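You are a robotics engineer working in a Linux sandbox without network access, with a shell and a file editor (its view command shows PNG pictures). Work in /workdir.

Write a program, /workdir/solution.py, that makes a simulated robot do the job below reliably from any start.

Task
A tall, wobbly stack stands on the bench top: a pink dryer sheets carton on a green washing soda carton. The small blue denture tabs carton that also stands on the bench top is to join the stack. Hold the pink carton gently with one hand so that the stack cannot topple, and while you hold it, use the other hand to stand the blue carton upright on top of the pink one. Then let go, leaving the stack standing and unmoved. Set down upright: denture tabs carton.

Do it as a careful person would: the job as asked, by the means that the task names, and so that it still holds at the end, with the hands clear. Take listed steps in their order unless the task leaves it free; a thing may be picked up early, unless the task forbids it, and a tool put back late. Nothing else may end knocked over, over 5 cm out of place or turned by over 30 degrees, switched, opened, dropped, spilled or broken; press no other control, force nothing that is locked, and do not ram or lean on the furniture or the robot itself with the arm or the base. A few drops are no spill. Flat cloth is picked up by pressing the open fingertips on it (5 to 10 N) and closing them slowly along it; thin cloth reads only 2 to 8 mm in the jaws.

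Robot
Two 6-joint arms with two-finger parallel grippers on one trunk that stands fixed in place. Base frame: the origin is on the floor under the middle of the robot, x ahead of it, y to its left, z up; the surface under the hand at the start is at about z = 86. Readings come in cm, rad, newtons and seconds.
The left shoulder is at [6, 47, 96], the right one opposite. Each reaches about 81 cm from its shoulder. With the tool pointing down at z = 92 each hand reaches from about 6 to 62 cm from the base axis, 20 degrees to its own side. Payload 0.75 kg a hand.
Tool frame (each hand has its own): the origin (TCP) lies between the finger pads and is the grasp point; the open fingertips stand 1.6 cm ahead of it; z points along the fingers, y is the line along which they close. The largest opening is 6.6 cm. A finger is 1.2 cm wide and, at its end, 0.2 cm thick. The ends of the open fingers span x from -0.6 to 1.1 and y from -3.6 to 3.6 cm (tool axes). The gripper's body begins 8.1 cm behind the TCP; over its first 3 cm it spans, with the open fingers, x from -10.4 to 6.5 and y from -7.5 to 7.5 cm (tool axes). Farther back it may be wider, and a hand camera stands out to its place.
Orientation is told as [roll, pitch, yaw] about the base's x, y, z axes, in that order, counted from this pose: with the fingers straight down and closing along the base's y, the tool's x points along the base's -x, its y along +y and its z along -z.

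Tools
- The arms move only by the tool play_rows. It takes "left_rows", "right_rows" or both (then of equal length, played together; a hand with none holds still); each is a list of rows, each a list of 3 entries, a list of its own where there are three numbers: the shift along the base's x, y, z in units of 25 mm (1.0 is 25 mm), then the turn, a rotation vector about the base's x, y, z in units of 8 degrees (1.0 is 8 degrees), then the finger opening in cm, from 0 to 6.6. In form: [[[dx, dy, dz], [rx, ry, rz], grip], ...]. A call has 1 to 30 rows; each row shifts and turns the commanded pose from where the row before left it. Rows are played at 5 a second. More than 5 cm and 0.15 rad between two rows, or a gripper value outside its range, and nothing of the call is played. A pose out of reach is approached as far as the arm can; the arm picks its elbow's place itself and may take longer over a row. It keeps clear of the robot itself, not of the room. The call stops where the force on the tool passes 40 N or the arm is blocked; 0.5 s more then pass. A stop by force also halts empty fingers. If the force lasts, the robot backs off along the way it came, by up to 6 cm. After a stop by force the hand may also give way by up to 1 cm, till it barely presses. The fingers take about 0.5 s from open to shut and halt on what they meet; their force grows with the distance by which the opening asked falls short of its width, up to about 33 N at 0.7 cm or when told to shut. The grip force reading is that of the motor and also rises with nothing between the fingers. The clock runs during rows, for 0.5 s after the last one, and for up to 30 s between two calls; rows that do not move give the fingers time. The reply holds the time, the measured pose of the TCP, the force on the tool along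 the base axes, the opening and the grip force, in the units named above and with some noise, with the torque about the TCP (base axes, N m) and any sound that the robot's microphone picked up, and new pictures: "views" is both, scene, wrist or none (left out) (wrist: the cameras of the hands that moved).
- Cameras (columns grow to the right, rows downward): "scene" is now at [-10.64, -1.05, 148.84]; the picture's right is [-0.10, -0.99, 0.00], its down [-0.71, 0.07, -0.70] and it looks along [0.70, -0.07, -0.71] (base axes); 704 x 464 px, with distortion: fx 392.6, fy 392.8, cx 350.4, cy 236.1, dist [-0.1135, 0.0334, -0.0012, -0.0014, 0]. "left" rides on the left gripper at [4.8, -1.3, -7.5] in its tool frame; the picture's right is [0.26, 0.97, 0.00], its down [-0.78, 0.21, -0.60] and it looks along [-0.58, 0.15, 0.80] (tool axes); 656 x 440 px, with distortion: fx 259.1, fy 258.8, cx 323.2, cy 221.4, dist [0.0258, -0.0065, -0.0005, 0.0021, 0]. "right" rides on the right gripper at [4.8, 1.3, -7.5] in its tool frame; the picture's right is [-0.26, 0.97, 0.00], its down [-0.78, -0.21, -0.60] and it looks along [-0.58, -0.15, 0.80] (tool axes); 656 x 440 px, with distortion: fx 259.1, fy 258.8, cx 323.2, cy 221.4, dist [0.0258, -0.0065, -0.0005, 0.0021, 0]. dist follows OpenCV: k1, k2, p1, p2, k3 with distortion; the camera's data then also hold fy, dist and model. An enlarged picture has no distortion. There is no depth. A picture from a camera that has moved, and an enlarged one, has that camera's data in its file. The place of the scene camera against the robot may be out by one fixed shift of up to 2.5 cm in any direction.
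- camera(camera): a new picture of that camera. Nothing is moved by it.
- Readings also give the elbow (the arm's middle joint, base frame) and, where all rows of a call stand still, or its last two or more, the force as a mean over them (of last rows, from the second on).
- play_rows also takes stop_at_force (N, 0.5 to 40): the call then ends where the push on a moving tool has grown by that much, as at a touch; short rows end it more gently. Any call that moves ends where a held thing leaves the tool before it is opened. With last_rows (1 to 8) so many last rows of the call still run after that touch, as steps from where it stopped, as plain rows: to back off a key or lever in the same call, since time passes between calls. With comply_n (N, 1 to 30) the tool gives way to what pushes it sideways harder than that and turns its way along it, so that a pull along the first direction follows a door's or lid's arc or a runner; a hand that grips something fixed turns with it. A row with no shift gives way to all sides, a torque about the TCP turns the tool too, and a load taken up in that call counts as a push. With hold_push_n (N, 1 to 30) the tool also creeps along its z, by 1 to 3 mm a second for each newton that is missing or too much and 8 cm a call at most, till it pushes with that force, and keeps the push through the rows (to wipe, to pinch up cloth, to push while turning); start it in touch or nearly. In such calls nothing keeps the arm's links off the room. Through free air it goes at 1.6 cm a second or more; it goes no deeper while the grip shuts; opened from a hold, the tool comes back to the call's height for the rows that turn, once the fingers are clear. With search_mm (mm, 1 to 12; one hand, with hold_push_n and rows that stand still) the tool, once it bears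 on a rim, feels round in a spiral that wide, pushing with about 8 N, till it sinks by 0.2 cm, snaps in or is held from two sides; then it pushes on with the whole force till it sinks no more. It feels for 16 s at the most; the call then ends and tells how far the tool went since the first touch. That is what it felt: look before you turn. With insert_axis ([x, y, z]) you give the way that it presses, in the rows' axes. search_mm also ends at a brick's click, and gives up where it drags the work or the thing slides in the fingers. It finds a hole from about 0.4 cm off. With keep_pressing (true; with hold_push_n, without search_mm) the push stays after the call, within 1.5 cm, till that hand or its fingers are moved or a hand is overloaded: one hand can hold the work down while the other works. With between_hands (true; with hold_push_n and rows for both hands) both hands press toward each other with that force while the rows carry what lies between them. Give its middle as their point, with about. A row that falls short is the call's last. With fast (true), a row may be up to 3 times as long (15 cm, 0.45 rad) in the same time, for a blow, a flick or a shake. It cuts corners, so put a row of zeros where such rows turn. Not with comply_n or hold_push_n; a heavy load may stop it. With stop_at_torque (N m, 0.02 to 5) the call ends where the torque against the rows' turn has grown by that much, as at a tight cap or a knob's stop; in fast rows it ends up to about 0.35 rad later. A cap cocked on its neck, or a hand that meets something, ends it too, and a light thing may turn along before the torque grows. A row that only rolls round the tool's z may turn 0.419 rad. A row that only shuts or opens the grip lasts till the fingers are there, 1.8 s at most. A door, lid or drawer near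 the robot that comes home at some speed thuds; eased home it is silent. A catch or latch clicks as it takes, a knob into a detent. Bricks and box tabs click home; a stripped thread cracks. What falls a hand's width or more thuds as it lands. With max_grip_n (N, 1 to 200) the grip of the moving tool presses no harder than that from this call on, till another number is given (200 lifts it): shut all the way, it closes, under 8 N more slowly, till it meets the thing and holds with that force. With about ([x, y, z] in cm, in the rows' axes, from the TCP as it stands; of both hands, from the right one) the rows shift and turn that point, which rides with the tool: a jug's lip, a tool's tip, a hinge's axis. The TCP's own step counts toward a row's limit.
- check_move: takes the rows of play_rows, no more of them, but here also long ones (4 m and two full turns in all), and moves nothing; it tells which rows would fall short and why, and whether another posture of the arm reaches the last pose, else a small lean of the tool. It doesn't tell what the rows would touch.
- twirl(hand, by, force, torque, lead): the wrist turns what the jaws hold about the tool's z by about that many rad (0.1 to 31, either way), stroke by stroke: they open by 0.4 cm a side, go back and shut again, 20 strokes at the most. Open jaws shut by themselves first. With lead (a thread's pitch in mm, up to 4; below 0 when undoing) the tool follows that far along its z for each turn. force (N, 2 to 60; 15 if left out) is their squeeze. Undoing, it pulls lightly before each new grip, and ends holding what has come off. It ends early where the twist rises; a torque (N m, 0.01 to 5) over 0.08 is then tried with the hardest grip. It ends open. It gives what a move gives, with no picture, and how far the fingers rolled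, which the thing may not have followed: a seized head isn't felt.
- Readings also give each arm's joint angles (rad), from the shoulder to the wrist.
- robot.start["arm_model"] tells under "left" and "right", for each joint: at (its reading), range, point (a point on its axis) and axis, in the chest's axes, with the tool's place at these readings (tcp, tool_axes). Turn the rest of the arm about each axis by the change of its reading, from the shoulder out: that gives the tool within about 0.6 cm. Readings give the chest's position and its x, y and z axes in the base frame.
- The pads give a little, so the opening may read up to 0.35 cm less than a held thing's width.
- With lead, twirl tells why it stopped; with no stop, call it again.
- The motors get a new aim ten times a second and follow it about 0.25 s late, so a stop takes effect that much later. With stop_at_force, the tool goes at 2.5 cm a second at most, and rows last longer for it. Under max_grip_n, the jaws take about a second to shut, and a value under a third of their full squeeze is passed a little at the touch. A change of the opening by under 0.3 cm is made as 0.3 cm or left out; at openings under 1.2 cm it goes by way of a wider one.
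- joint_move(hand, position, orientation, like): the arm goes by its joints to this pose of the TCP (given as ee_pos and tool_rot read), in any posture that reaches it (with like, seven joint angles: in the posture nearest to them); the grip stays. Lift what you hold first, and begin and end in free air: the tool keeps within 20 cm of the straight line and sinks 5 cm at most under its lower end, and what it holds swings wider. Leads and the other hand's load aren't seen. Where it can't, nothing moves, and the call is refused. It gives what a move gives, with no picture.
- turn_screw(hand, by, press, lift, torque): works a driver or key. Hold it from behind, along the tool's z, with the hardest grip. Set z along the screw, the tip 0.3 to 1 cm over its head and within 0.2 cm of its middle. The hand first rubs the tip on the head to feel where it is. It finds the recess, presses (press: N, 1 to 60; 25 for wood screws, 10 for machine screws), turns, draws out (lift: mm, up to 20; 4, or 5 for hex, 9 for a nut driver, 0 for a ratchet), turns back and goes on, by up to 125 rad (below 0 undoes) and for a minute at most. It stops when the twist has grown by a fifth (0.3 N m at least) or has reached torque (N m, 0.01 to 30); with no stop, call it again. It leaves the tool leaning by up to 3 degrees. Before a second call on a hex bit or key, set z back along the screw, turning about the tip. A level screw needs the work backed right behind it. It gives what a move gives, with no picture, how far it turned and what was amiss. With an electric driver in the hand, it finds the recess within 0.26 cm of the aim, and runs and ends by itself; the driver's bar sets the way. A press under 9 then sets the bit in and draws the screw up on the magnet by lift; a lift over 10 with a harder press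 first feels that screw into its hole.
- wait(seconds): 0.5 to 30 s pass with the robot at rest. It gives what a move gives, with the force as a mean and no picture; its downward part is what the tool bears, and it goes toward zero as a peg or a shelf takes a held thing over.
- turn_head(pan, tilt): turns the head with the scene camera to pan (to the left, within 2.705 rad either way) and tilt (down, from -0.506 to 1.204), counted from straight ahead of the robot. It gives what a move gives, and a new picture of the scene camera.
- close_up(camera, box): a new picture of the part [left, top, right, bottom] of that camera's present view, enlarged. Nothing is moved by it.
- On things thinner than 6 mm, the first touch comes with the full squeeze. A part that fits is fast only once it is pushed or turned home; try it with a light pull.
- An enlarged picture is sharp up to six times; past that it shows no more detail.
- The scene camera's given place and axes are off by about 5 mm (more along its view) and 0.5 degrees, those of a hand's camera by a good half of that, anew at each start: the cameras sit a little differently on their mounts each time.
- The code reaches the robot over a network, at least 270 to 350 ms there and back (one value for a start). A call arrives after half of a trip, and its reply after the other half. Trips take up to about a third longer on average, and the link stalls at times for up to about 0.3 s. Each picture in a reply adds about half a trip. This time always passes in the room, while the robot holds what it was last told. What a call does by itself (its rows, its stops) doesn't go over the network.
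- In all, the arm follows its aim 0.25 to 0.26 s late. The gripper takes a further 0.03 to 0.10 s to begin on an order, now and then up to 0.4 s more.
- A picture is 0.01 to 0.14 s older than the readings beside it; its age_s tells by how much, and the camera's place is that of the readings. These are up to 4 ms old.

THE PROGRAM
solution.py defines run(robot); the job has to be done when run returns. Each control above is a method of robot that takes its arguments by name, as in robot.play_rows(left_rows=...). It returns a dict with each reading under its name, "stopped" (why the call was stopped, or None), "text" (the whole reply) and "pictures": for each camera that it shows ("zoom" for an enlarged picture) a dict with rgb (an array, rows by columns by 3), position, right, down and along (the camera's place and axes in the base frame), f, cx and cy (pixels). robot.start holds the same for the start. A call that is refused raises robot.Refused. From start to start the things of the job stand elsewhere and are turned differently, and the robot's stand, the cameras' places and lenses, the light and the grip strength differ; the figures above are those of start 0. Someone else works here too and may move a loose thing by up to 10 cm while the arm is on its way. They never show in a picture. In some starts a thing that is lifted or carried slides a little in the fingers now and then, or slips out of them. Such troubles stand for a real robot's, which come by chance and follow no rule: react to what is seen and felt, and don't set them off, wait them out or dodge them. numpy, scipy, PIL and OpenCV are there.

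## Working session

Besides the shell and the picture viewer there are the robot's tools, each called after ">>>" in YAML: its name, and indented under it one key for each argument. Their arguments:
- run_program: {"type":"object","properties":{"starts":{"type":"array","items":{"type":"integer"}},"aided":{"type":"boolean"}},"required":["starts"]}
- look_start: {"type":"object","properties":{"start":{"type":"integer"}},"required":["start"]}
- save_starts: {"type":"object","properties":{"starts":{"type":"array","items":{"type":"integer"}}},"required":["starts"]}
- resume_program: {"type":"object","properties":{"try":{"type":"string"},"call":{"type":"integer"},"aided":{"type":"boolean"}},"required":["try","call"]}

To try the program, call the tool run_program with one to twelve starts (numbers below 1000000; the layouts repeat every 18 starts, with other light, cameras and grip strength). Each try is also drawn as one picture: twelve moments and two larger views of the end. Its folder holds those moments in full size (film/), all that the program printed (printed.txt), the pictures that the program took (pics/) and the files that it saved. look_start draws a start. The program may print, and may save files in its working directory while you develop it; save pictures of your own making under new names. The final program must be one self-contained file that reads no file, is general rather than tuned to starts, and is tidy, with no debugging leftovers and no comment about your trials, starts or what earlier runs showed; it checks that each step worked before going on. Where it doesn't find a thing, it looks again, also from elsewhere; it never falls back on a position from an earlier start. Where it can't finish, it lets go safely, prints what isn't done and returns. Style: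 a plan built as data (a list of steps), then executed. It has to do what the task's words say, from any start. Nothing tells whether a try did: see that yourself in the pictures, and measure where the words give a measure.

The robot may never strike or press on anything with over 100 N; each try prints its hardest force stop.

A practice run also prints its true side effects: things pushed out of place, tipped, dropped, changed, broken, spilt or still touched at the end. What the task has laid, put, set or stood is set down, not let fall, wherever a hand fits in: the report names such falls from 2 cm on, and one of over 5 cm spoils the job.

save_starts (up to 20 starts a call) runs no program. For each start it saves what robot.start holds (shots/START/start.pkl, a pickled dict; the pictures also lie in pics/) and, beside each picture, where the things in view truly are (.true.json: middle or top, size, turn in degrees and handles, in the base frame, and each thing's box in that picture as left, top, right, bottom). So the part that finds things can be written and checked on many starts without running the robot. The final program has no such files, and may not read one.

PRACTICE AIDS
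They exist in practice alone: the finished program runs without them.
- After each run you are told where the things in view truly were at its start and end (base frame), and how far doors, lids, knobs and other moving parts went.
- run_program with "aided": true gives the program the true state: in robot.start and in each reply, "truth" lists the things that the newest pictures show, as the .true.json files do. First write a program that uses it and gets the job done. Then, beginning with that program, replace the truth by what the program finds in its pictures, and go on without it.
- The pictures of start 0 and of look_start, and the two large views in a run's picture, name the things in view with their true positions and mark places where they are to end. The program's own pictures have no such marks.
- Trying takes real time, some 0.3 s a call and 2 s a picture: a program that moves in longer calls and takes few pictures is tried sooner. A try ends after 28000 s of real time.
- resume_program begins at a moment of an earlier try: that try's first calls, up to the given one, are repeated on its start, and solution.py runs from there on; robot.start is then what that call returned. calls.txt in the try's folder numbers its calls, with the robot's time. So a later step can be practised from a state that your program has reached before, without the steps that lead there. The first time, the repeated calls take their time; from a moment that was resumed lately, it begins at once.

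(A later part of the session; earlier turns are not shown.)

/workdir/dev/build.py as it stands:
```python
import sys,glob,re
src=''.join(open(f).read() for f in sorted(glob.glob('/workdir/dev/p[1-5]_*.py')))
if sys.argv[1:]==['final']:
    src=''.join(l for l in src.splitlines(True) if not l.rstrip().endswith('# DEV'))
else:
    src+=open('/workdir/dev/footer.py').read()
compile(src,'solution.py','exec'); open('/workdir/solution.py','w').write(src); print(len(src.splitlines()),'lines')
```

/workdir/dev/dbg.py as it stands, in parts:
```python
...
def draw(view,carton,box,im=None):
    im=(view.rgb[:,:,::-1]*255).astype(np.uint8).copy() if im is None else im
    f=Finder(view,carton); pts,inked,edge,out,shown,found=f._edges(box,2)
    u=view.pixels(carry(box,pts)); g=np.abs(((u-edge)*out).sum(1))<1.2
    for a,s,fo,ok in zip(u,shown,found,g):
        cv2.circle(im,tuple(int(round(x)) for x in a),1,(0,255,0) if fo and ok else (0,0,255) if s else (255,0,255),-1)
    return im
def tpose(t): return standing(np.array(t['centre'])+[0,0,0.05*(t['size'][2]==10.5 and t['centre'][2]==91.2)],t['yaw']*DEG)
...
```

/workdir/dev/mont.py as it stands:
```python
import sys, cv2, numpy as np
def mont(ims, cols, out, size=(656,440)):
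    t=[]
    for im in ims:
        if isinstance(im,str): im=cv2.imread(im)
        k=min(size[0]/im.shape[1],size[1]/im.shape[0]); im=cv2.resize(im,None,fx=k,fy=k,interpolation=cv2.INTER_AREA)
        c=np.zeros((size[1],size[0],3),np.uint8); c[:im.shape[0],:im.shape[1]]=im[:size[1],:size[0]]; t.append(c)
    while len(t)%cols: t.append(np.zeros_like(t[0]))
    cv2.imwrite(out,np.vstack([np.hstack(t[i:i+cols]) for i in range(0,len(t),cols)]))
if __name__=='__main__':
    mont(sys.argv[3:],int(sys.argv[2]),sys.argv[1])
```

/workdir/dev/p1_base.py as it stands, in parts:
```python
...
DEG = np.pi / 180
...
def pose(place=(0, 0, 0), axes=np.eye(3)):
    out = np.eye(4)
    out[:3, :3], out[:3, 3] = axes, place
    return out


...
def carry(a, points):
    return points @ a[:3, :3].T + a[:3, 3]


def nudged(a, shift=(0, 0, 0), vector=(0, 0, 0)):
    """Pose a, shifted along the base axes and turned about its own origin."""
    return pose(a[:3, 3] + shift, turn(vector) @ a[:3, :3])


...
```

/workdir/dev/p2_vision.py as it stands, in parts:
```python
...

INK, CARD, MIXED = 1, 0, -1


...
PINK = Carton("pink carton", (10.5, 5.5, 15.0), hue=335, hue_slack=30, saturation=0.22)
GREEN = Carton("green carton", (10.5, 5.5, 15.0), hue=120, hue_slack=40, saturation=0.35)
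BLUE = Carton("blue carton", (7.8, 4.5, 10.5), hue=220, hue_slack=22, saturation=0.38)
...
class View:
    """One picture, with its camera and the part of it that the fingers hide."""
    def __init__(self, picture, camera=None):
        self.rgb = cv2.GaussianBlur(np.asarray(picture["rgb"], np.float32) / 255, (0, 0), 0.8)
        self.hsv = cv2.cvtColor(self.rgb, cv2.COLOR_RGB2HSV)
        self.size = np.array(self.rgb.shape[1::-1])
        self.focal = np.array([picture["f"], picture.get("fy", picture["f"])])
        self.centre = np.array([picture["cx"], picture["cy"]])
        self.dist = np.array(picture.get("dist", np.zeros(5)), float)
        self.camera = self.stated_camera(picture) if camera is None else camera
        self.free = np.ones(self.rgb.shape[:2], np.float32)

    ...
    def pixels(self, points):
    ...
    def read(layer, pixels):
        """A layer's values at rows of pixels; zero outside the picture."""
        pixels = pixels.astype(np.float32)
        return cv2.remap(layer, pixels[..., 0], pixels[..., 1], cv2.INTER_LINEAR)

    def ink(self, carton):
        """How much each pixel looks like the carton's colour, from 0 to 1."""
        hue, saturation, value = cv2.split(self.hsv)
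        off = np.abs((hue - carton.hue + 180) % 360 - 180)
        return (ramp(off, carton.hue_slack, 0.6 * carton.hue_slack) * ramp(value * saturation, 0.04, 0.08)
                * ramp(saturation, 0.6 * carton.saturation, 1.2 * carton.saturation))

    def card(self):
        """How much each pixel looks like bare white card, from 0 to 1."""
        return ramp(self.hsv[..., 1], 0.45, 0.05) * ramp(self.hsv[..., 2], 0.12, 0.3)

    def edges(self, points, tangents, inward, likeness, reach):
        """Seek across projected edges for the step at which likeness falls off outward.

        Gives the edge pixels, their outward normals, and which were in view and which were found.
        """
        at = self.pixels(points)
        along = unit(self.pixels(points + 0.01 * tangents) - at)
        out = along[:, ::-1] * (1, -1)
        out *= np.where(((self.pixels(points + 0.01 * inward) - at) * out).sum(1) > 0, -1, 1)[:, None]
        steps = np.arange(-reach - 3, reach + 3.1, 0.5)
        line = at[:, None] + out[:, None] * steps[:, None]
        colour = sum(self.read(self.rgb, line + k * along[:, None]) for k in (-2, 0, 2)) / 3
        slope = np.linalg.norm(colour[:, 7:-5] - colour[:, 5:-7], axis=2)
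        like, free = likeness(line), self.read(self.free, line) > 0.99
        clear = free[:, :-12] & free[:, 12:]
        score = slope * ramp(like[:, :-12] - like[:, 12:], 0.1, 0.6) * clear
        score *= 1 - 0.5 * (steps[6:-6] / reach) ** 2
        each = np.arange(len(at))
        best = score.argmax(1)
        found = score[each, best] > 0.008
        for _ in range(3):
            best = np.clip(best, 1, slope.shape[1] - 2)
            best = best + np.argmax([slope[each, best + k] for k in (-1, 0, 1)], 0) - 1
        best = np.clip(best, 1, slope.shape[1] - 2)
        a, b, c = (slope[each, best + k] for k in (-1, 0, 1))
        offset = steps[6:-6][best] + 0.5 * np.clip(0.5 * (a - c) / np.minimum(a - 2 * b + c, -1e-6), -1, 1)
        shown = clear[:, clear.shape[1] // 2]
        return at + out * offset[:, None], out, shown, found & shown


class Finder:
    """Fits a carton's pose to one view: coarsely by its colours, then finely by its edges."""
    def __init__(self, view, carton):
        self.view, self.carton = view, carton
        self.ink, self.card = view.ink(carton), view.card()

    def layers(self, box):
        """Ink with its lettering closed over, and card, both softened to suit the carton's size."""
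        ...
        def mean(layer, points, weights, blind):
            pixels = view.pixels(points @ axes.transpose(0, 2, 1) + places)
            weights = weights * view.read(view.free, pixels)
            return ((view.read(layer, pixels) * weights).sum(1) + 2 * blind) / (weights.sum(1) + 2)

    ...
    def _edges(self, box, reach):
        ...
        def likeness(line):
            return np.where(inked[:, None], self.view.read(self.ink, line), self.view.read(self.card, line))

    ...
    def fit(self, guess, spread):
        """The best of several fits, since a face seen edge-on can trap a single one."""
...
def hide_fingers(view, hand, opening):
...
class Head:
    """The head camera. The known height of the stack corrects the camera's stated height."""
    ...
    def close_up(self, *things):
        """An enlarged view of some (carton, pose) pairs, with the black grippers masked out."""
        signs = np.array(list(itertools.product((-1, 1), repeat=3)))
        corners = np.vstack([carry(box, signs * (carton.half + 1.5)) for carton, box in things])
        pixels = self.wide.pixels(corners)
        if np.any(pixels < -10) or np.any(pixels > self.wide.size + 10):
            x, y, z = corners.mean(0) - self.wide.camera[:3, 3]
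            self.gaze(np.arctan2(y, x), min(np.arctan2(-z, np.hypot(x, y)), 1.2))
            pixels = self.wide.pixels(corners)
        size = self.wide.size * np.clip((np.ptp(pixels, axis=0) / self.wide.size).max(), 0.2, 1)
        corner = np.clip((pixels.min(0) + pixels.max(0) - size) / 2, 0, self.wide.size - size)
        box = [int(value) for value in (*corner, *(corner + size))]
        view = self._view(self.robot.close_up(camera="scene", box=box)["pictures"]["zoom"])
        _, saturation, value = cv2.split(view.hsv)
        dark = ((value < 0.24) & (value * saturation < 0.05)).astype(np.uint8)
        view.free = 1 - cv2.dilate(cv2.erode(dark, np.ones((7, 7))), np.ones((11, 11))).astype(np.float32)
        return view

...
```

View /workdir/runs/006_start0/film.png

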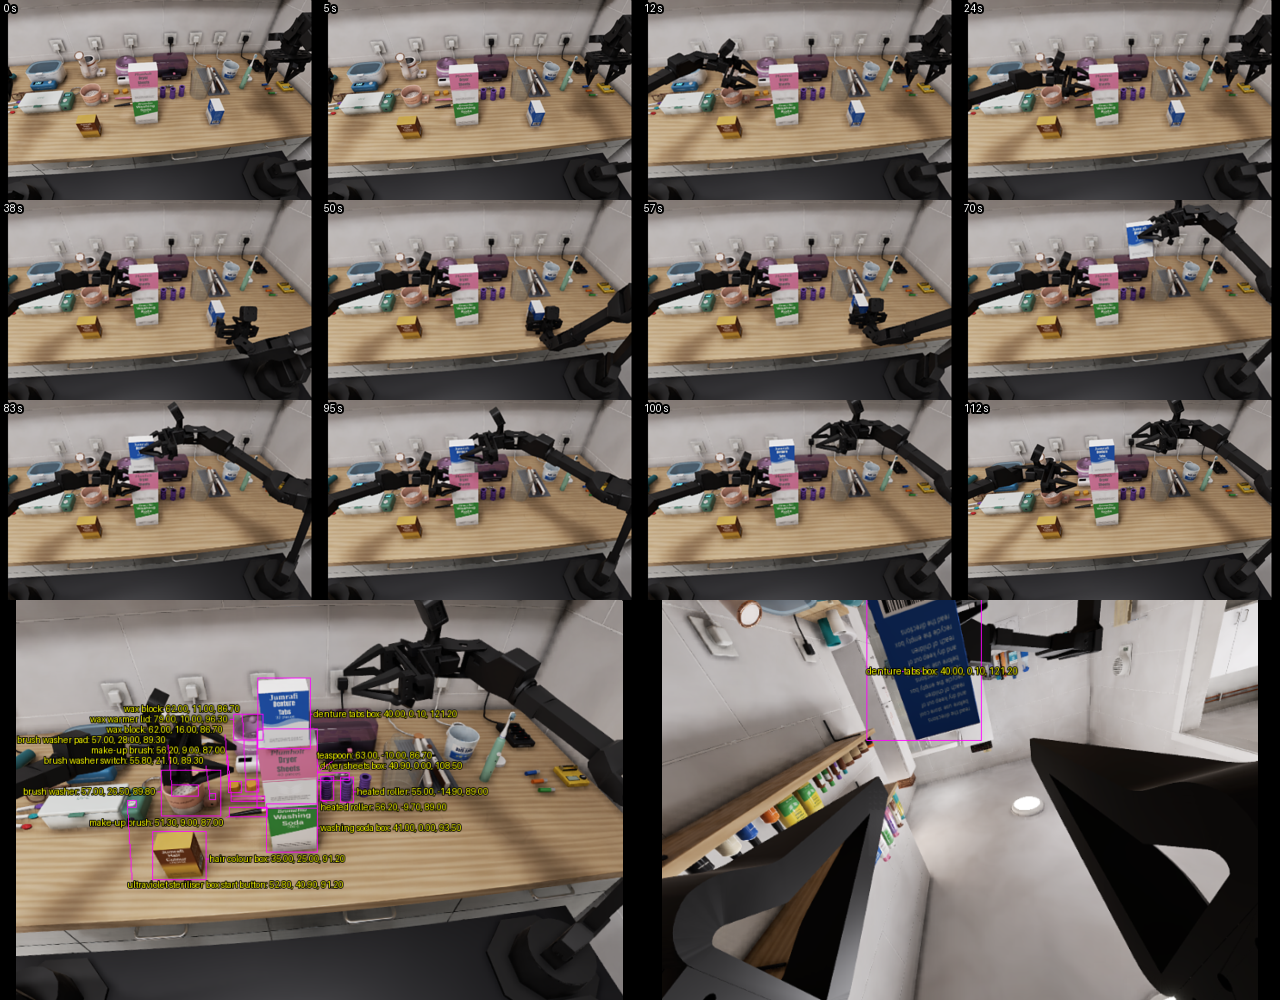

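```bash
cd /workdir/dev; cat >> dbg.py <<'EOF'
def load(run): return pickle.load(open(f'/workdir/runs/{run}/log.pkl','rb'))
CART={c.name:c for c in (PINK,GREEN,BLUE)}
TN={'pink carton':'dryer sheets box','blue carton':'denture tabs box','green carton':'washing soda box'}
def view_of(L,n):
    """the view that note n was made in"""
    if n['tag']=='sight':
        for k in range(n['call'],-1,-1):
            r=L['calls'][k][2]
            if n['side'] in r.get('pictures',{}): break
        v=View(r['pictures'][n['side']],n['hand']@n['mount']); hide_fingers(v,n['hand'],r.get(n['side']+'_grip_width',6.6)); return v
    class Rb:
        start=L['start']
        def close_up(s,**k): return L['calls'][n['call']][2]
    h=Head(Rb()); h.gaze=lambda *a:None
    p=[m for m in L['notes'] if m['what']=='pink carton' and m['tag']=='confirm' and m['support']>0.5][0]
    if n['call']>p['call']: h.lift=108.5-p['pose'][2,3]
    return h.close_up((CART[n['what']],n['guess']))
def truth_at(L,call,what):
    for k in range(call,-1,-1):
        for t in L['calls'][k][2].get('truth') or []:
            if t['name']==TN[what]: return t
EOF
cat > t15.py <<'EOF'
from dbg import *
L=load('006_start0'); ims=[]
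for n in L['notes']:
    if n['call']+1 in (31,45):
        v=view_of(L,n)
        if n['what'].startswith('blue'): im=draw(v,BLUE,n['pose'])
        else: ims.append(cv2.resize(draw(v,PINK,n['pose'],im)[:,200:520],None,fx=2,fy=2,interpolation=cv2.INTER_CUBIC))
cv2.imwrite('../v/a.png',np.hstack(ims))
EOF
python3 t15.py
```

```text
(no output)
```

View /workdir/v/a.png

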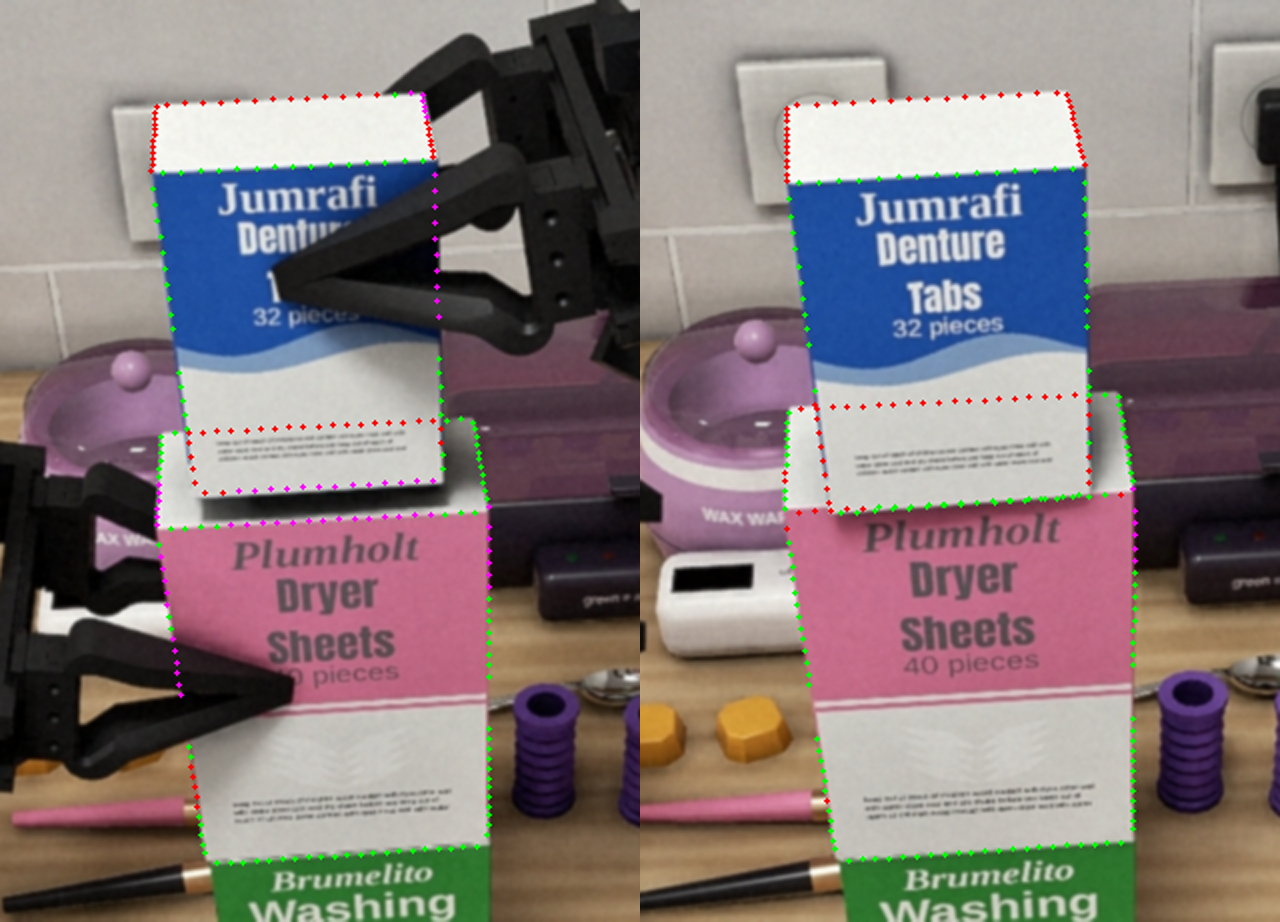

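```bash
cd /workdir/dev; python3 - <<'EOF'
s=open('p2_vision.py').read()
s=s.replace('''        view.free = 1 - cv2.dilate(cv2.erode(dark, np.ones((7, 7))), np.ones((11, 11))).astype(np.float32)
''','''        view.free = 1 - cv2.erode(dark, np.ones((7, 7))).astype(np.float32)
''')
s=s.replace('''        self.ink, self.card = view.ink(carton), view.card()
''','''        self.ink, self.card = view.ink(carton), view.card()
        self.white = self.card * (0.3 + view.hsv[..., 2])
''')
s=s.replace("self.view.read(self.ink, line), self.view.read(self.card, line))","self.view.read(self.ink, line), self.view.read(self.white, line))")
s=s.replace('''        self.hsv = cv2.cvtColor(self.rgb, cv2.COLOR_RGB2HSV)
''','''        self.hsv = cv2.cvtColor(self.rgb, cv2.COLOR_RGB2HSV)
        self.lin = cv2.GaussianBlur((np.asarray(picture["rgb"], np.float32) / 255) ** GAMMA, (0, 0), 0.8)
''').replace("sum(self.read(self.rgb, line + k","sum(self.read(self.lin, line + k").replace("INK, CARD, MIXED = 1, 0, -1","INK, CARD, MIXED = 1, 0, -1\nGAMMA = 1.0")
open('p2_vision.py','w').write(s)
EOF
cat > t16.py <<'EOF'
import dbg
from dbg import *
L=load('006_start0')
for G in (0.7,1.0,1.5,2.2):
    dbg.GAMMA=G; D=[]
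    for s in (1,2,4,5,9,14,15,17):
        d=pickle.load(open(f'../runs/005_start{s}/log.pkl','rb')); e=[]
        for n,c in (('denture tabs box',BLUE),('dryer sheets box',PINK)):
            v=View(d[n]['pictures']['zoom']); T=tpose(d['truth'][n])
            S=Finder(v,c).fit(T,(2,2,2,0.015,0.015,0.1)); e.append(S.pose[:3,3]-T[:3,3])
        D.append(e[0]-e[1])
    print(G,np.mean(D,0),np.std(D,0))
    o=[]
    for n in L['notes']:
        if n['tag'] in ('load','below','end'):
            v=view_of(L,n); S=Finder(v,CART[n['what']]).fit(n['pose'],(.6,.6,.6,.03,.03,.03)); o.append((S.pose[:3,3]-truth_at(L,n['call'],n['what'])['centre'],S.support))
    print('   ',' '.join(f'{a[0]-b[0]}{a[1]:.2f}' for a,b in zip(o[::2],o[1::2])))
EOF
python3 t16.py
```

```text
0.7 [ 0.39 -0.07 -0.34] [0.1  0.08 0.08]
    [ 0.36 -0.07 -0.14]0.66 [ 0.34 -0.1  -0.02]0.84 [ 0.39 -0.1  -0.04]0.86 [ 0.36 -0.07 -0.07]0.85 [ 0.32 -0.11 -0.04]0.83 [ 0.15 -0.09  0.08]0.87
1.0 [ 0.37 -0.07 -0.33] [0.11 0.07 0.08]
    [ 0.34 -0.08 -0.13]0.69 [ 0.32 -0.1  -0.01]0.85 [ 0.39 -0.1  -0.04]0.88 [ 0.35 -0.07 -0.05]0.85 [ 0.31 -0.11 -0.03]0.83 [ 0.15 -0.09  0.07]0.87
1.5 [ 0.38 -0.08 -0.35] [0.12 0.07 0.1 ]
    [ 0.32 -0.08 -0.11]0.68 [ 0.3  -0.1   0.01]0.85 [ 0.38 -0.09 -0.02]0.88 [ 0.35 -0.06 -0.04]0.87 [ 0.28 -0.11  0.  ]0.84 [ 0.14 -0.1   0.09]0.88
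2.2 [ 0.33 -0.1  -0.32] [0.19 0.07 0.11]
    [ 0.27 -0.08 -0.07]0.68 [ 0.24 -0.1   0.07]0.85 [ 0.36 -0.09  0.01]0.87 [ 0.35 -0.07 -0.02]0.87 [ 0.24 -0.11  0.03]0.83 [ 0.05 -0.1   0.17]0.88
```

```bash
cd /workdir/dev; python3 - <<'EOF'
s=open('p2_vision.py').read()
s=s.replace('''        self.lin = cv2.GaussianBlur((np.asarray(picture["rgb"], np.float32) / 255) ** GAMMA, (0, 0), 0.8)
''','').replace("self.read(self.lin,","self.read(self.rgb,").replace("\nGAMMA = 1.0","")
open('p2_vision.py','w').write(s)
EOF
cat > t17.py <<'EOF'
from dbg import *
for n,c in (('denture tabs box',BLUE),('dryer sheets box',PINK)):
  R=[]
  for s in (1,2,4,5,9,14,15,17):
        d=pickle.load(open(f'../runs/005_start{s}/log.pkl','rb'))
        v=View(d[n]['pictures']['zoom']); T=tpose(d['truth'][n]); F=Finder(v,c)
        S=F.fit(T,(2,2,2,0.015,0.015,0.1)); pts,inked,edge,out,shown,found=F._edges(S.pose,3)
        strip=np.abs(np.abs(pts[:,2])-c.half[2])>1e-6; strip&=np.abs(np.abs(pts[:,1])-c.half[1])>1e-6
        def res(x):
            P=pts*(1+x[6]/100,1+x[7]/100,1); P[strip,2]+=x[8]
            return np.r_[((v.pixels(carry(nudged(S.pose,x[:3],x[3:6]*DEG),P))-edge)*out).sum(1)*found,0.05*x]
        x=least_squares(res,np.zeros(9),loss='soft_l1',f_scale=0.3).x; R.append(x[6:]); 
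  print(n,np.array(R).T)
EOF
python3 t17.py
```

```text
denture tabs box [[ 0.55 -0.19 -0.24 -1.19  2.31 -1.17 -0.96 -1.5 ]
 [ 0.34 -0.47 -0.4  -1.01  1.33 -1.53 -0.9  -1.89]
 [-0.07 -0.15 -0.07 -0.08 -0.07 -0.05 -0.07 -0.09]]
dryer sheets box [[ -1.84  -1.71  -1.57  -1.74  -1.77  -1.75  -3.18  -1.84]
 [ -1.3   -0.55  -0.78  -1.84  -1.22  -1.51  -5.78  -1.14]
 [ -3.16  -6.39 -14.6   -2.81  -7.48  -2.98   0.    -3.13]]
```

```bash
cd /workdir/dev; python3 build.py
```

```text
1132 lines
```

>>> run_program:
  starts: [1,2,6,14,15,17]
  aided: true

```text
start 1: the program ran to its end; ended at 107 s after 41 calls; force stops 0; side effects: none; picture: runs/007_start1/film.png
truly, at the start (base frame, cm): dryer sheets box middle [46.0, 5.0, 108.5], turned -90.0 degrees; denture tabs box middle [52.6, -9.9, 91.2], turned -171.0 degrees; hair colour box middle [40.0, 30.0, 91.2], turned -90.0 degrees; toothbrush head middle [63.8, -53.0, 104.9], turned -90.0 degrees; ultraviolet steriliser box start button middle [57.8, 45.9, 91.2], slid to -0.0 (shut 0.0, open 0.3); electric toothbrush power button middle [62.4, -53.0, 96.5], slid to -0.0 (shut 0.0, open 0.3); ultraviolet steriliser box lid middle [59.9, 59.0, 91.7], turned to -0.0 degrees (shut 0.0, open 100.0); electric toothbrush middle [64.0, -53.0, 93.5], turned -90.0 degrees; ultraviolet steriliser box middle [60.0, 56.6, 88.5], turned -90.0 degrees; brush washer pad middle [62.0, 33.0, 89.3], turned to 0.0 degrees (shut 0.0, open 360.0); brush washer middle [62.0, 31.5, 89.8], turned -90.0 degrees; bench jug middle [62.5, -25.0, 93.2], turned 0.0 degrees
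truly, at the end (base frame, cm): dryer sheets box middle [45.9, 5.1, 108.5], turned -90.0 degrees; denture tabs box middle [45.7, 5.1, 121.2], turned -102.0 degrees; washing soda box middle [46.0, 5.0, 93.5], turned -90.0 degrees; hair colour box middle [40.0, 30.0, 91.2], turned -90.0 degrees; make-up brush middle [56.3, 14.0, 87.0], turned -86.0 degrees; brush washer switch middle [60.8, 26.1, 89.3], slid to 0.0 (shut 0.0, open 1.8); make-up brush middle [61.2, 14.0, 87.0], turned -95.0 degrees; heated roller middle [60.0, 0.5, 89.0], turned -90.0 degrees; brush washer pad middle [62.0, 33.0, 89.3], turned to 0.0 degrees (shut 0.0, open 360.0); brush washer middle [62.0, 31.5, 89.8], turned -90.0 degrees; wax block middle [67.0, 16.0, 86.7], turned -70.0 degrees; wax block middle [67.0, 21.0, 86.7], turned -90.0 degrees; heated roller middle [61.2, -4.7, 89.0], turned -90.0 degrees; ultraviolet steriliser box start button middle [57.8, 45.9, 91.2], slid to -0.0 (shut 0.0, open 0.3); heated roller middle [60.0, -9.9, 89.0], turned -90.0 degrees; wax warmer lid middle [84.0, 15.0, 96.3], turned to -0.0 degrees (shut 0.0, open 105.0)
truly, parts that move: ultraviolet steriliser box start button slides from 0 (shut) to 3 (open) mm: -0 at the start, -0 to -0 on the way, -0 at the end; electric toothbrush power button slides from 0 (shut) to 3 (open) mm: -0 at the start, -0 to -0 on the way, -0 at the end; ultraviolet steriliser box lid turns from 0 (shut) to 100 (open) degrees: -0 at the start, -0 to -0 on the way, -0 at the end; brush washer pad turns from 0 (shut) to 360 (open) degrees: 0 at the start, 0 to 0 on the way, 0 at the end; brush washer switch slides from 0 (shut) to 18 (open) mm: 0 at the start, 0 to 0 on the way, 0 at the end; bench third top drawer slides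 from 0 (shut) to 400 (open) mm: 0 at the start, 0 to 0 on the way, 0 at the end; wax warmer dial turns from 0 (shut) to 180 (open) degrees: 0 at the start, 0 to 0 on the way, 0 at the end; roller heater switch slides from 0 (shut) to 18 (open) mm: 0 at the start, 0 to 0 on the way, 0 at the end
calls 41 time 106.8

start 2: the program ran to its end; ended at 14 s after 6 calls; force stops 0; side effects: none; picture: runs/007_start2/film.png
truly, at the start (base frame, cm): dryer sheets box middle [41.0, 5.0, 108.5], turned -90.0 degrees; denture tabs box middle [44.0, -15.8, 91.2], turned 88.0 degrees; hair colour box middle [35.0, 30.0, 91.2], turned -90.0 degrees; toothbrush head middle [58.8, -53.0, 104.9], turned -90.0 degrees; ultraviolet steriliser box start button middle [52.8, 45.9, 91.2], slid to -0.0 (shut 0.0, open 0.3); electric toothbrush power button middle [57.4, -53.0, 96.5], slid to -0.0 (shut 0.0, open 0.3); ultraviolet steriliser box lid middle [54.9, 59.0, 91.7], turned to -0.0 degrees (shut 0.0, open 100.0); electric toothbrush middle [59.0, -53.0, 93.5], turned -90.0 degrees; ultraviolet steriliser box middle [55.0, 56.6, 88.5], turned -90.0 degrees; brush washer pad middle [57.0, 33.0, 89.3], turned to 0.0 degrees (shut 0.0, open 360.0); bench jug middle [57.5, -25.0, 93.2], turned 0.0 degrees; brush washer middle [57.0, 31.5, 89.8], turned -90.0 degrees; rechargeable battery middle [51.9, -70.0, 86.7], turned -94.0 degrees
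truly, at the end (base frame, cm): dryer sheets box middle [41.0, 5.0, 108.5], turned -90.0 degrees; denture tabs box middle [44.0, -15.8, 91.2], turned 88.0 degrees; bench jug middle [57.5, -25.0, 93.2], turned 0.0 degrees; heated roller middle [56.2, -15.1, 89.0], turned -90.0 degrees; heated roller middle [55.0, -9.9, 89.0], turned -90.0 degrees; heated roller middle [56.2, -4.7, 89.0], turned -90.0 degrees; washing soda box middle [41.0, 5.0, 93.5], turned -90.0 degrees; heated roller middle [55.0, 0.5, 89.0], turned -90.0 degrees; teaspoon middle [63.0, -5.0, 86.7], turned -86.0 degrees; hair colour box middle [35.0, 30.0, 91.2], turned -90.0 degrees; ultraviolet steriliser box start button middle [52.8, 45.9, 91.2], slid to -0.0 (shut 0.0, open 0.3); straightener arm middle [66.3, -35.3, 87.8], turned to 9.0 degrees (shut 0.0, open 9.0); bench third top drawer middle [45.6, -12.0, 72.2], slid to 0.0 (shut 0.0, open 40.0); make-up brush middle [51.3, 14.0, 87.0], turned -86.0 degrees; ultraviolet steriliser box lid middle [54.9, 59.0, 91.7], turned to -0.0 degrees (shut 0.0, open 100.0); roller heater lid middle [78.9, -12.0, 95.5], turned to -0.0 degrees (shut 0.0, open 100.0)
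truly, parts that move: ultraviolet steriliser box start button slides from 0 (shut) to 3 (open) mm: -0 at the start, -0 to -0 on the way, -0 at the end; electric toothbrush power button slides from 0 (shut) to 3 (open) mm: -0 at the start, -0 to -0 on the way, -0 at the end; ultraviolet steriliser box lid turns from 0 (shut) to 100 (open) degrees: -0 at the start, -0 to -0 on the way, -0 at the end; brush washer pad turns from 0 (shut) to 360 (open) degrees: 0 at the start, 0 to 0 on the way, 0 at the end; brush washer switch slides from 0 (shut) to 18 (open) mm: 0 at the start, 0 to 0 on the way, 0 at the end; straightener arm turns from 0 (shut) to 9 (open) degrees: 9 at the start, 9 to 9 on the way, 9 at the end; bench third top drawer slides from 0 (shut) to 400 (open) mm: 0 at the start, 0 to 0 on the way, 0 at the end; roller heater lid turns from 0 (shut) to 100 (open) degrees: -0 at the start, -0 to -0 on the way, -0 at the end
Not done: choose a grip on the blue carton (the right hand does not see the blue carton where it was).
calls 6 time 12.8

start 6: the program ran to its end; ended at 110 s after 42 calls; force stops 0; side effects: none; picture: runs/007_start6/film.png
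truly, at the start (base frame, cm): dryer sheets box middle [41.0, 5.0, 108.5], turned -90.0 degrees; denture tabs box middle [35.4, -8.8, 91.2], turned 47.0 degrees; hair colour box middle [35.0, 30.0, 91.2], turned -90.0 degrees; toothbrush head middle [58.8, -53.0, 104.9], turned -90.0 degrees; ultraviolet steriliser box start button middle [52.8, 45.9, 91.2], slid to -0.0 (shut 0.0, open 0.3); electric toothbrush power button middle [57.4, -53.0, 96.5], slid to -0.0 (shut 0.0, open 0.3); ultraviolet steriliser box lid middle [54.9, 59.0, 91.7], turned to -0.0 degrees (shut 0.0, open 100.0); electric toothbrush middle [59.0, -53.0, 93.5], turned -90.0 degrees; ultraviolet steriliser box middle [55.0, 56.6, 88.5], turned -90.0 degrees; brush washer pad middle [57.0, 33.0, 89.3], turned to 0.0 degrees (shut 0.0, open 360.0); brush washer middle [57.0, 31.5, 89.8], turned -90.0 degrees; bench jug middle [57.5, -25.0, 93.2], turned 0.0 degrees; brush washer switch middle [55.8, 26.1, 89.3], slid to 0.0 (shut 0.0, open 1.8); rechargeable battery middle [51.9, -70.0, 86.7], turned -94.0 degrees
truly, at the end (base frame, cm): dryer sheets box middle [40.9, 5.0, 108.5], turned -90.0 degrees; denture tabs box middle [40.5, 5.0, 121.2], turned 91.0 degrees; washing soda box middle [41.0, 5.0, 93.5], turned -90.0 degrees; hair colour box middle [35.0, 30.0, 91.2], turned -90.0 degrees; make-up brush middle [51.3, 14.0, 87.0], turned -86.0 degrees; brush washer switch middle [55.8, 26.1, 89.3], slid to 0.0 (shut 0.0, open 1.8); make-up brush middle [56.2, 14.0, 87.0], turned -95.0 degrees; heated roller middle [55.0, 0.5, 89.0], turned -90.0 degrees; brush washer pad middle [57.0, 33.0, 89.3], turned to 0.0 degrees (shut 0.0, open 360.0); brush washer middle [57.0, 31.5, 89.8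], turned -90.0 degrees; wax block middle [62.0, 16.0, 86.7], turned -70.0 degrees; wax block middle [62.0, 21.0, 86.7], turned -90.0 degrees; heated roller middle [56.2, -4.7, 89.0], turned -90.0 degrees; ultraviolet steriliser box start button middle [52.8, 45.9, 91.2], slid to -0.0 (shut 0.0, open 0.3); heated roller middle [55.0, -9.9, 89.0], turned -90.0 degrees; wax warmer lid middle [79.0, 15.0, 96.3], turned to -0.0 degrees (shut 0.0, open 105.0)
truly, parts that move: ultraviolet steriliser box start button slides from 0 (shut) to 3 (open) mm: -0 at the start, -0 to -0 on the way, -0 at the end; electric toothbrush power button slides from 0 (shut) to 3 (open) mm: -0 at the start, -0 to -0 on the way, -0 at the end; ultraviolet steriliser box lid turns from 0 (shut) to 100 (open) degrees: -0 at the start, -0 to -0 on the way, -0 at the end; brush washer pad turns from 0 (shut) to 360 (open) degrees: 0 at the start, 0 to 0 on the way, 0 at the end; brush washer switch slides from 0 (shut) to 18 (open) mm: 0 at the start, 0 to 0 on the way, 0 at the end; bench third top drawer slides from 0 (shut) to 400 (open) mm: 0 at the start, 0 to 0 on the way, 0 at the end; wax warmer lid turns from 0 (shut) to 105 (open) degrees: -0 at the start, -0 to -0 on the way, -0 at the end
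calls 42 time 109.6

start 14: the program ran to its end; ended at 158 s after 61 calls; force stops 0; side effects: none; picture: runs/007_start14/film.png
truly, at the start (base frame, cm): dryer sheets box middle [41.0, 5.0, 108.5], turned -90.0 degrees; denture tabs box middle [38.1, -7.4, 91.2], turned 104.0 degrees; hair colour box middle [35.0, 30.0, 91.2], turned -90.0 degrees; toothbrush head middle [58.8, -53.0, 104.9], turned -90.0 degrees; ultraviolet steriliser box start button middle [52.8, 45.9, 91.2], slid to -0.0 (shut 0.0, open 0.3); electric toothbrush power button middle [57.4, -53.0, 96.5], slid to -0.0 (shut 0.0, open 0.3); ultraviolet steriliser box lid middle [54.9, 59.0, 91.7], turned to -0.0 degrees (shut 0.0, open 100.0); electric toothbrush middle [59.0, -53.0, 93.5], turned -90.0 degrees; ultraviolet steriliser box middle [55.0, 56.6, 88.5], turned -90.0 degrees; brush washer pad middle [57.0, 33.0, 89.3], turned to 0.0 degrees (shut 0.0, open 360.0); brush washer middle [57.0, 31.5, 89.8], turned -90.0 degrees; bench jug middle [57.5, -25.0, 93.2], turned 0.0 degrees; brush washer switch middle [55.8, 26.1, 89.3], slid to 0.0 (shut 0.0, open 1.8); rechargeable battery middle [51.9, -70.0, 86.7], turned -94.0 degrees
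truly, at the end (base frame, cm): dryer sheets box middle [41.1, 5.0, 108.5], turned -90.0 degrees; denture tabs box middle [40.8, 5.0, 121.2], turned 90.0 degrees; washing soda box middle [41.0, 5.0, 93.5], turned -90.0 degrees; hair colour box middle [35.0, 30.0, 91.2], turned -90.0 degrees; make-up brush middle [51.3, 14.0, 87.0], turned -86.0 degrees; brush washer switch middle [55.8, 26.1, 89.3], slid to 0.0 (shut 0.0, open 1.8); make-up brush middle [56.2, 14.0, 87.0], turned -95.0 degrees; heated roller middle [55.0, 0.5, 89.0], turned -90.0 degrees; brush washer pad middle [57.0, 33.0, 89.3], turned to 0.0 degrees (shut 0.0, open 360.0); brush washer middle [57.0, 31.5, 89.8], turned -90.0 degrees; wax block middle [62.0, 16.0, 86.7], turned -70.0 degrees; wax block middle [62.0, 21.0, 86.7], turned -90.0 degrees; heated roller middle [56.2, -4.7, 89.0], turned -90.0 degrees; ultraviolet steriliser box start button middle [52.8, 45.9, 91.2], slid to -0.0 (shut 0.0, open 0.3); heated roller middle [55.0, -9.9, 89.0], turned -90.0 degrees; wax warmer lid middle [79.0, 15.0, 96.3], turned to -0.0 degrees (shut 0.0, open 105.0)
truly, parts that move: ultraviolet steriliser box start button slides from 0 (shut) to 3 (open) mm: -0 at the start, -0 to -0 on the way, -0 at the end; electric toothbrush power button slides from 0 (shut) to 3 (open) mm: -0 at the start, -0 to -0 on the way, -0 at the end; ultraviolet steriliser box lid turns from 0 (shut) to 100 (open) degrees: -0 at the start, -0 to -0 on the way, -0 at the end; brush washer pad turns from 0 (shut) to 360 (open) degrees: 0 at the start, 0 to 0 on the way, 0 at the end; brush washer switch slides from 0 (shut) to 18 (open) mm: 0 at the start, 0 to 0 on the way, 0 at the end; bench third top drawer slides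 from 0 (shut) to 400 (open) mm: 0 at the start, 0 to 0 on the way, 0 at the end; roller heater switch slides from 0 (shut) to 18 (open) mm: 0 at the start, 0 to 0 on the way, 0 at the end; straightener arm turns from 0 (shut) to 9 (open) degrees: 9 at the start, 9 to 9 on the way, 9 at the end
calls 61 time 156.9

start 15: the program ran to its end; ended at 104 s after 40 calls; force stops 0; side effects: none; picture: runs/007_start15/film.png
truly, at the start (base frame, cm): dryer sheets box middle [46.0, 0.0, 108.5], turned -90.0 degrees; denture tabs box middle [38.9, -24.2, 91.2], turned 127.0 degrees; hair colour box middle [40.0, 25.0, 91.2], turned -90.0 degrees; toothbrush head middle [63.8, -58.0, 104.9], turned -90.0 degrees; ultraviolet steriliser box start button middle [57.8, 40.9, 91.2], slid to -0.0 (shut 0.0, open 0.3); ultraviolet steriliser box lid middle [59.9, 54.0, 91.7], turned to -0.0 degrees (shut 0.0, open 100.0); electric toothbrush power button middle [62.4, -58.0, 96.5], slid to -0.0 (shut 0.0, open 0.3); ultraviolet steriliser box middle [60.0, 51.6, 88.5], turned -90.0 degrees; electric toothbrush middle [64.0, -58.0, 93.5], turned -90.0 degrees; bench jug middle [62.5, -30.0, 93.2], turned 0.0 degrees
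truly, at the end (base frame, cm): dryer sheets box middle [46.0, -0.1, 108.5], turned -90.0 degrees; denture tabs box middle [45.5, 0.0, 121.2], turned -89.0 degrees; washing soda box middle [46.0, 0.0, 93.5], turned -90.0 degrees; hair colour box middle [40.0, 25.0, 91.2], turned -90.0 degrees; make-up brush middle [56.3, 9.0, 87.0], turned -86.0 degrees; brush washer switch middle [60.8, 21.1, 89.3], slid to 0.0 (shut 0.0, open 1.8); make-up brush middle [61.2, 9.0, 87.0], turned -95.0 degrees; brush washer pad middle [62.0, 28.0, 89.3], turned to 0.0 degrees (shut 0.0, open 360.0); brush washer middle [62.0, 26.5, 89.8], turned -90.0 degrees; wax block middle [67.0, 11.0, 86.7], turned -70.0 degrees; wax block middle [67.0, 16.0, 86.7], turned -90.0 degrees; heated roller middle [61.2, -9.7, 89.0], turned -90.0 degrees; heated roller middle [60.0, -14.9, 89.0], turned -90.0 degrees; ultraviolet steriliser box start button middle [57.8, 40.9, 91.2], slid to -0.0 (shut 0.0, open 0.3); wax warmer lid middle [84.0, 10.0, 96.3], turned to -0.0 degrees (shut 0.0, open 105.0); teaspoon middle [68.0, -10.0, 86.7], turned -86.0 degrees
truly, parts that move: ultraviolet steriliser box start button slides from 0 (shut) to 3 (open) mm: -0 at the start, -0 to -0 on the way, -0 at the end; ultraviolet steriliser box lid turns from 0 (shut) to 100 (open) degrees: -0 at the start, -0 to -0 on the way, -0 at the end; electric toothbrush power button slides from 0 (shut) to 3 (open) mm: -0 at the start, -0 to -0 on the way, -0 at the end; brush washer pad turns from 0 (shut) to 360 (open) degrees: 0 at the start, 0 to 0 on the way, 0 at the end; brush washer switch slides from 0 (shut) to 18 (open) mm: 0 at the start, 0 to 0 on the way, 0 at the end; bench third top drawer slides from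 0 (shut) to 400 (open) mm: 0 at the start, 0 to 0 on the way, 0 at the end; wax warmer lid turns from 0 (shut) to 105 (open) degrees: -0 at the start, -0 to -0 on the way, -0 at the end
calls 40 time 103.7

start 17: the program ran to its end; ended at 7 s after 4 calls; force stops 0; side effects: none; picture: runs/007_start17/film.png
truly, at the start (base frame, cm): dryer sheets box middle [41.0, 5.0, 108.5], turned -90.0 degrees; denture tabs box middle [31.9, -2.2, 91.2], turned -54.0 degrees; hair colour box middle [35.0, 30.0, 91.2], turned -90.0 degrees; toothbrush head middle [58.8, -53.0, 104.9], turned -90.0 degrees; ultraviolet steriliser box start button middle [52.8, 45.9, 91.2], slid to -0.0 (shut 0.0, open 0.3); electric toothbrush power button middle [57.4, -53.0, 96.5], slid to -0.0 (shut 0.0, open 0.3); ultraviolet steriliser box lid middle [54.9, 59.0, 91.7], turned to -0.0 degrees (shut 0.0, open 100.0); electric toothbrush middle [59.0, -53.0, 93.5], turned -90.0 degrees; ultraviolet steriliser box middle [55.0, 56.6, 88.5], turned -90.0 degrees; brush washer pad middle [57.0, 33.0, 89.3], turned to 0.0 degrees (shut 0.0, open 360.0); brush washer middle [57.0, 31.5, 89.8], turned -90.0 degrees; bench jug middle [57.5, -25.0, 93.2], turned 0.0 degrees; brush washer switch middle [55.8, 26.1, 89.3], slid to 0.0 (shut 0.0, open 1.8); rechargeable battery middle [51.9, -70.0, 86.7], turned -94.0 degrees
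truly, at the end (base frame, cm): dryer sheets box middle [41.0, 5.0, 108.5], turned -90.0 degrees; denture tabs box middle [31.9, -2.2, 91.2], turned -54.0 degrees; hair colour box middle [35.0, 30.0, 91.2], turned -90.0 degrees; toothbrush head middle [58.8, -53.0, 104.9], turned -90.0 degrees; ultraviolet steriliser box start button middle [52.8, 45.9, 91.2], slid to -0.0 (shut 0.0, open 0.3); electric toothbrush power button middle [57.4, -53.0, 96.5], slid to -0.0 (shut 0.0, open 0.3); ultraviolet steriliser box lid middle [54.9, 59.0, 91.7], turned to -0.0 degrees (shut 0.0, open 100.0); electric toothbrush middle [59.0, -53.0, 93.5], turned -90.0 degrees; ultraviolet steriliser box middle [55.0, 56.6, 88.5], turned -90.0 degrees; brush washer pad middle [57.0, 33.0, 89.3], turned to 0.0 degrees (shut 0.0, open 360.0); brush washer middle [57.0, 31.5, 89.8], turned -90.0 degrees; bench jug middle [57.5, -25.0, 93.2], turned 0.0 degrees; brush washer switch middle [55.8, 26.1, 89.3], slid to 0.0 (shut 0.0, open 1.8); rechargeable battery middle [51.9, -70.0, 86.7], turned -94.0 degrees
truly, parts that move: ultraviolet steriliser box start button slides from 0 (shut) to 3 (open) mm: -0 at the start, -0 to -0 on the way, -0 at the end; electric toothbrush power button slides from 0 (shut) to 3 (open) mm: -0 at the start, -0 to -0 on the way, -0 at the end; ultraviolet steriliser box lid turns from 0 (shut) to 100 (open) degrees: -0 at the start, -0 to -0 on the way, -0 at the end; brush washer pad turns from 0 (shut) to 360 (open) degrees: 0 at the start, 0 to 0 on the way, 0 at the end; brush washer switch slides from 0 (shut) to 18 (open) mm: 0 at the start, 0 to 0 on the way, 0 at the end
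Not done: choose a grip on the blue carton (no hand has room to take the blue carton).
calls 4 time 5.1
```

```bash
cd /workdir/dev
cat ../runs/007_start2/log.txt | tail -5; grep -v truth ../runs/007_start14/log.txt | sed -n '5,28p' | cut -c1-130; grep truth ../runs/007_start14/log.txt | sed -n '3,12p'
cat > t18.py <<'EOF'
from dbg import *
L=load('007_start2'); n=L['notes'][-1]; v=view_of(L,n); a=draw(v,BLUE,n['pose'])
for p in v.pixels(carry(n['guess'],BLUE.rims[0])): cv2.circle(a,tuple(int(x) for x in p),0,(0,255,255),-1)
d=pickle.load(open(f'../runs/005_start4/log.pkl','rb')); v=View(d['dryer sheets box']['pictures']['zoom']); S=Finder(v,PINK).fit(tpose(d['truth']['dryer sheets box']),(2,2,2,0.015,0.015,0.1))
b=draw(v,PINK,S.pose)[:440]
cv2.imwrite('../v/a.png',np.hstack([a,b]))
EOF
python3 t18.py
```

```text
[4] == choose a grip on the blue carton
[4] shift right az -92 dip 90 to [ 39. -20.] 75
[5]     truth washi ([41.0, 5.0, 93.5], -90.0, 0)
[6] confirm blue carton d [ 0.28 -0.08 -0.3 ] [-0.1 -0.8  0. ] s 0.80 m 0.87
[6] sight blue carton d [-0.41  0.6  -0.16] [ 0.3 -0.2 -1.4] s 0.84 m 0.40
[4] confirm blue carton d [-0.28 -0.02  0.12] [0.3 0.4 0.5] s 0.75 m 0.82
[4] == choose a grip on the blue carton
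[4] shift right az 104 dip 45 to [ 39. -20.] 75
[6] confirm blue carton d [ 0.17 -0.03 -0.21] [-0.2 -0.2 -0. ] s 0.75 m 0.82
[6] sight blue carton d [-0.14  1.76  0.85] [ 2.4  1.2 -0.2] s 0.92 m 0.87
[7] sight blue carton d [0.08 0.   0.09] [-0.   0.3 -0.1] s 0.92 m 0.85
[7]   miss back 6.5 [ 0.31  0.35 -0.03] [-0.2 -0.4  0.5] off [-0.19 -1.24 -0.53] tw [-2.4 -1.5  0.3]
[8] sight blue carton d [ 0.04  0.   -0.01] [-0.  -0.1 -0. ] s 0.90 m 0.88
[8]   miss back 6.5 [0.15 0.1  0.09] [0.1 0.3 0.2] off [-0.22 -1.24 -0.52] tw [-2.3 -1.4  0.4]
[9] sight blue carton d [0.02 0.02 0.03] [ 0.   0.1 -0.5] s 0.92 m 0.86
[9]   miss back 2.8 [ 0.1  -0.1  -0.08] [ 0.1 -0.1  0.5] off [-0.22 -1.26 -0.55] tw [-2.4 -1.5  0.9]
[10] sight blue carton d [ 0.01 -0.01  0.02] [-0.1 -0.1  0.1] s 0.86 m 0.81
[10]   miss back 0.0 [ 0.18 -0.04  0.14] [-0.  -0.  -0.2] off [-0.23 -1.26 -0.57] tw [-2.2 -1.5  0.8]
[11]   gripped width 4.42
[14] load blue carton d [ 0.28 -0.2  -0.2 ] [-0.6  0.6 -0. ] s 0.55 m 0.65
[16]   lower depth 0.7 miss [-0.06  0.1   0.33]
[17]   lower depth 1.3 miss [0.1  0.2  0.88]
[25] confirm blue carton d [-0.43  0.09  0.33] [-0.   0.1 -0.3] s 0.61 m 0.88
[25] == hold the pink carton
[27] confirm pink carton d [-0.06 -0.01  0.06] [-0.2  0.3  0.1] s 0.84 m 0.93
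[27] sight pink carton d [-0.08  0.98 -0.38] [-0.2  1.7  1.4] s 0.90 m 0.80
[28] sight pink carton d [-0.24 -0.02 -0.21] [0.9 0.7 0. ] s 0.92 m 0.77
[28]   miss back 5.8 [-0.25  0.3  -0.22] [-1.  -0.9 -0. ] off [ 0.41 -0.93  0.48] tw [-0.8 -2.4 -1.4]
[29] sight pink carton d [ 0.03 -0.01  0.04] [ 0.1 -0.1  0. ] s 0.91 m 0.76
[5]     truth washi ([41.0, 5.0, 93.5], -90.0, 0)
[11]     truth dentu ([38.2, -7.4, 91.3], 104.0, 0)
[12]     truth dentu ([38.3, -7.4, 94.6], 103.0, 1)
[13]     truth dentu ([39.2, -18.9, 94.6], 75.0, 0)
[14]     truth dentu ([39.2, -19.0, 94.6], 75.0, 0)
[15]     truth dentu ([38.5, -18.8, 92.8], 76.0, 1)
[16]     truth dentu ([38.5, -18.7, 91.3], 76.0, 0)
[17]     truth dentu ([38.7, -18.6, 91.2], 75.0, 0)
[18]     truth dentu ([38.7, -18.6, 91.3], 75.0, 0)
[20]     truth dentu ([38.7, -18.6, 91.2], 76.0, 0)
```

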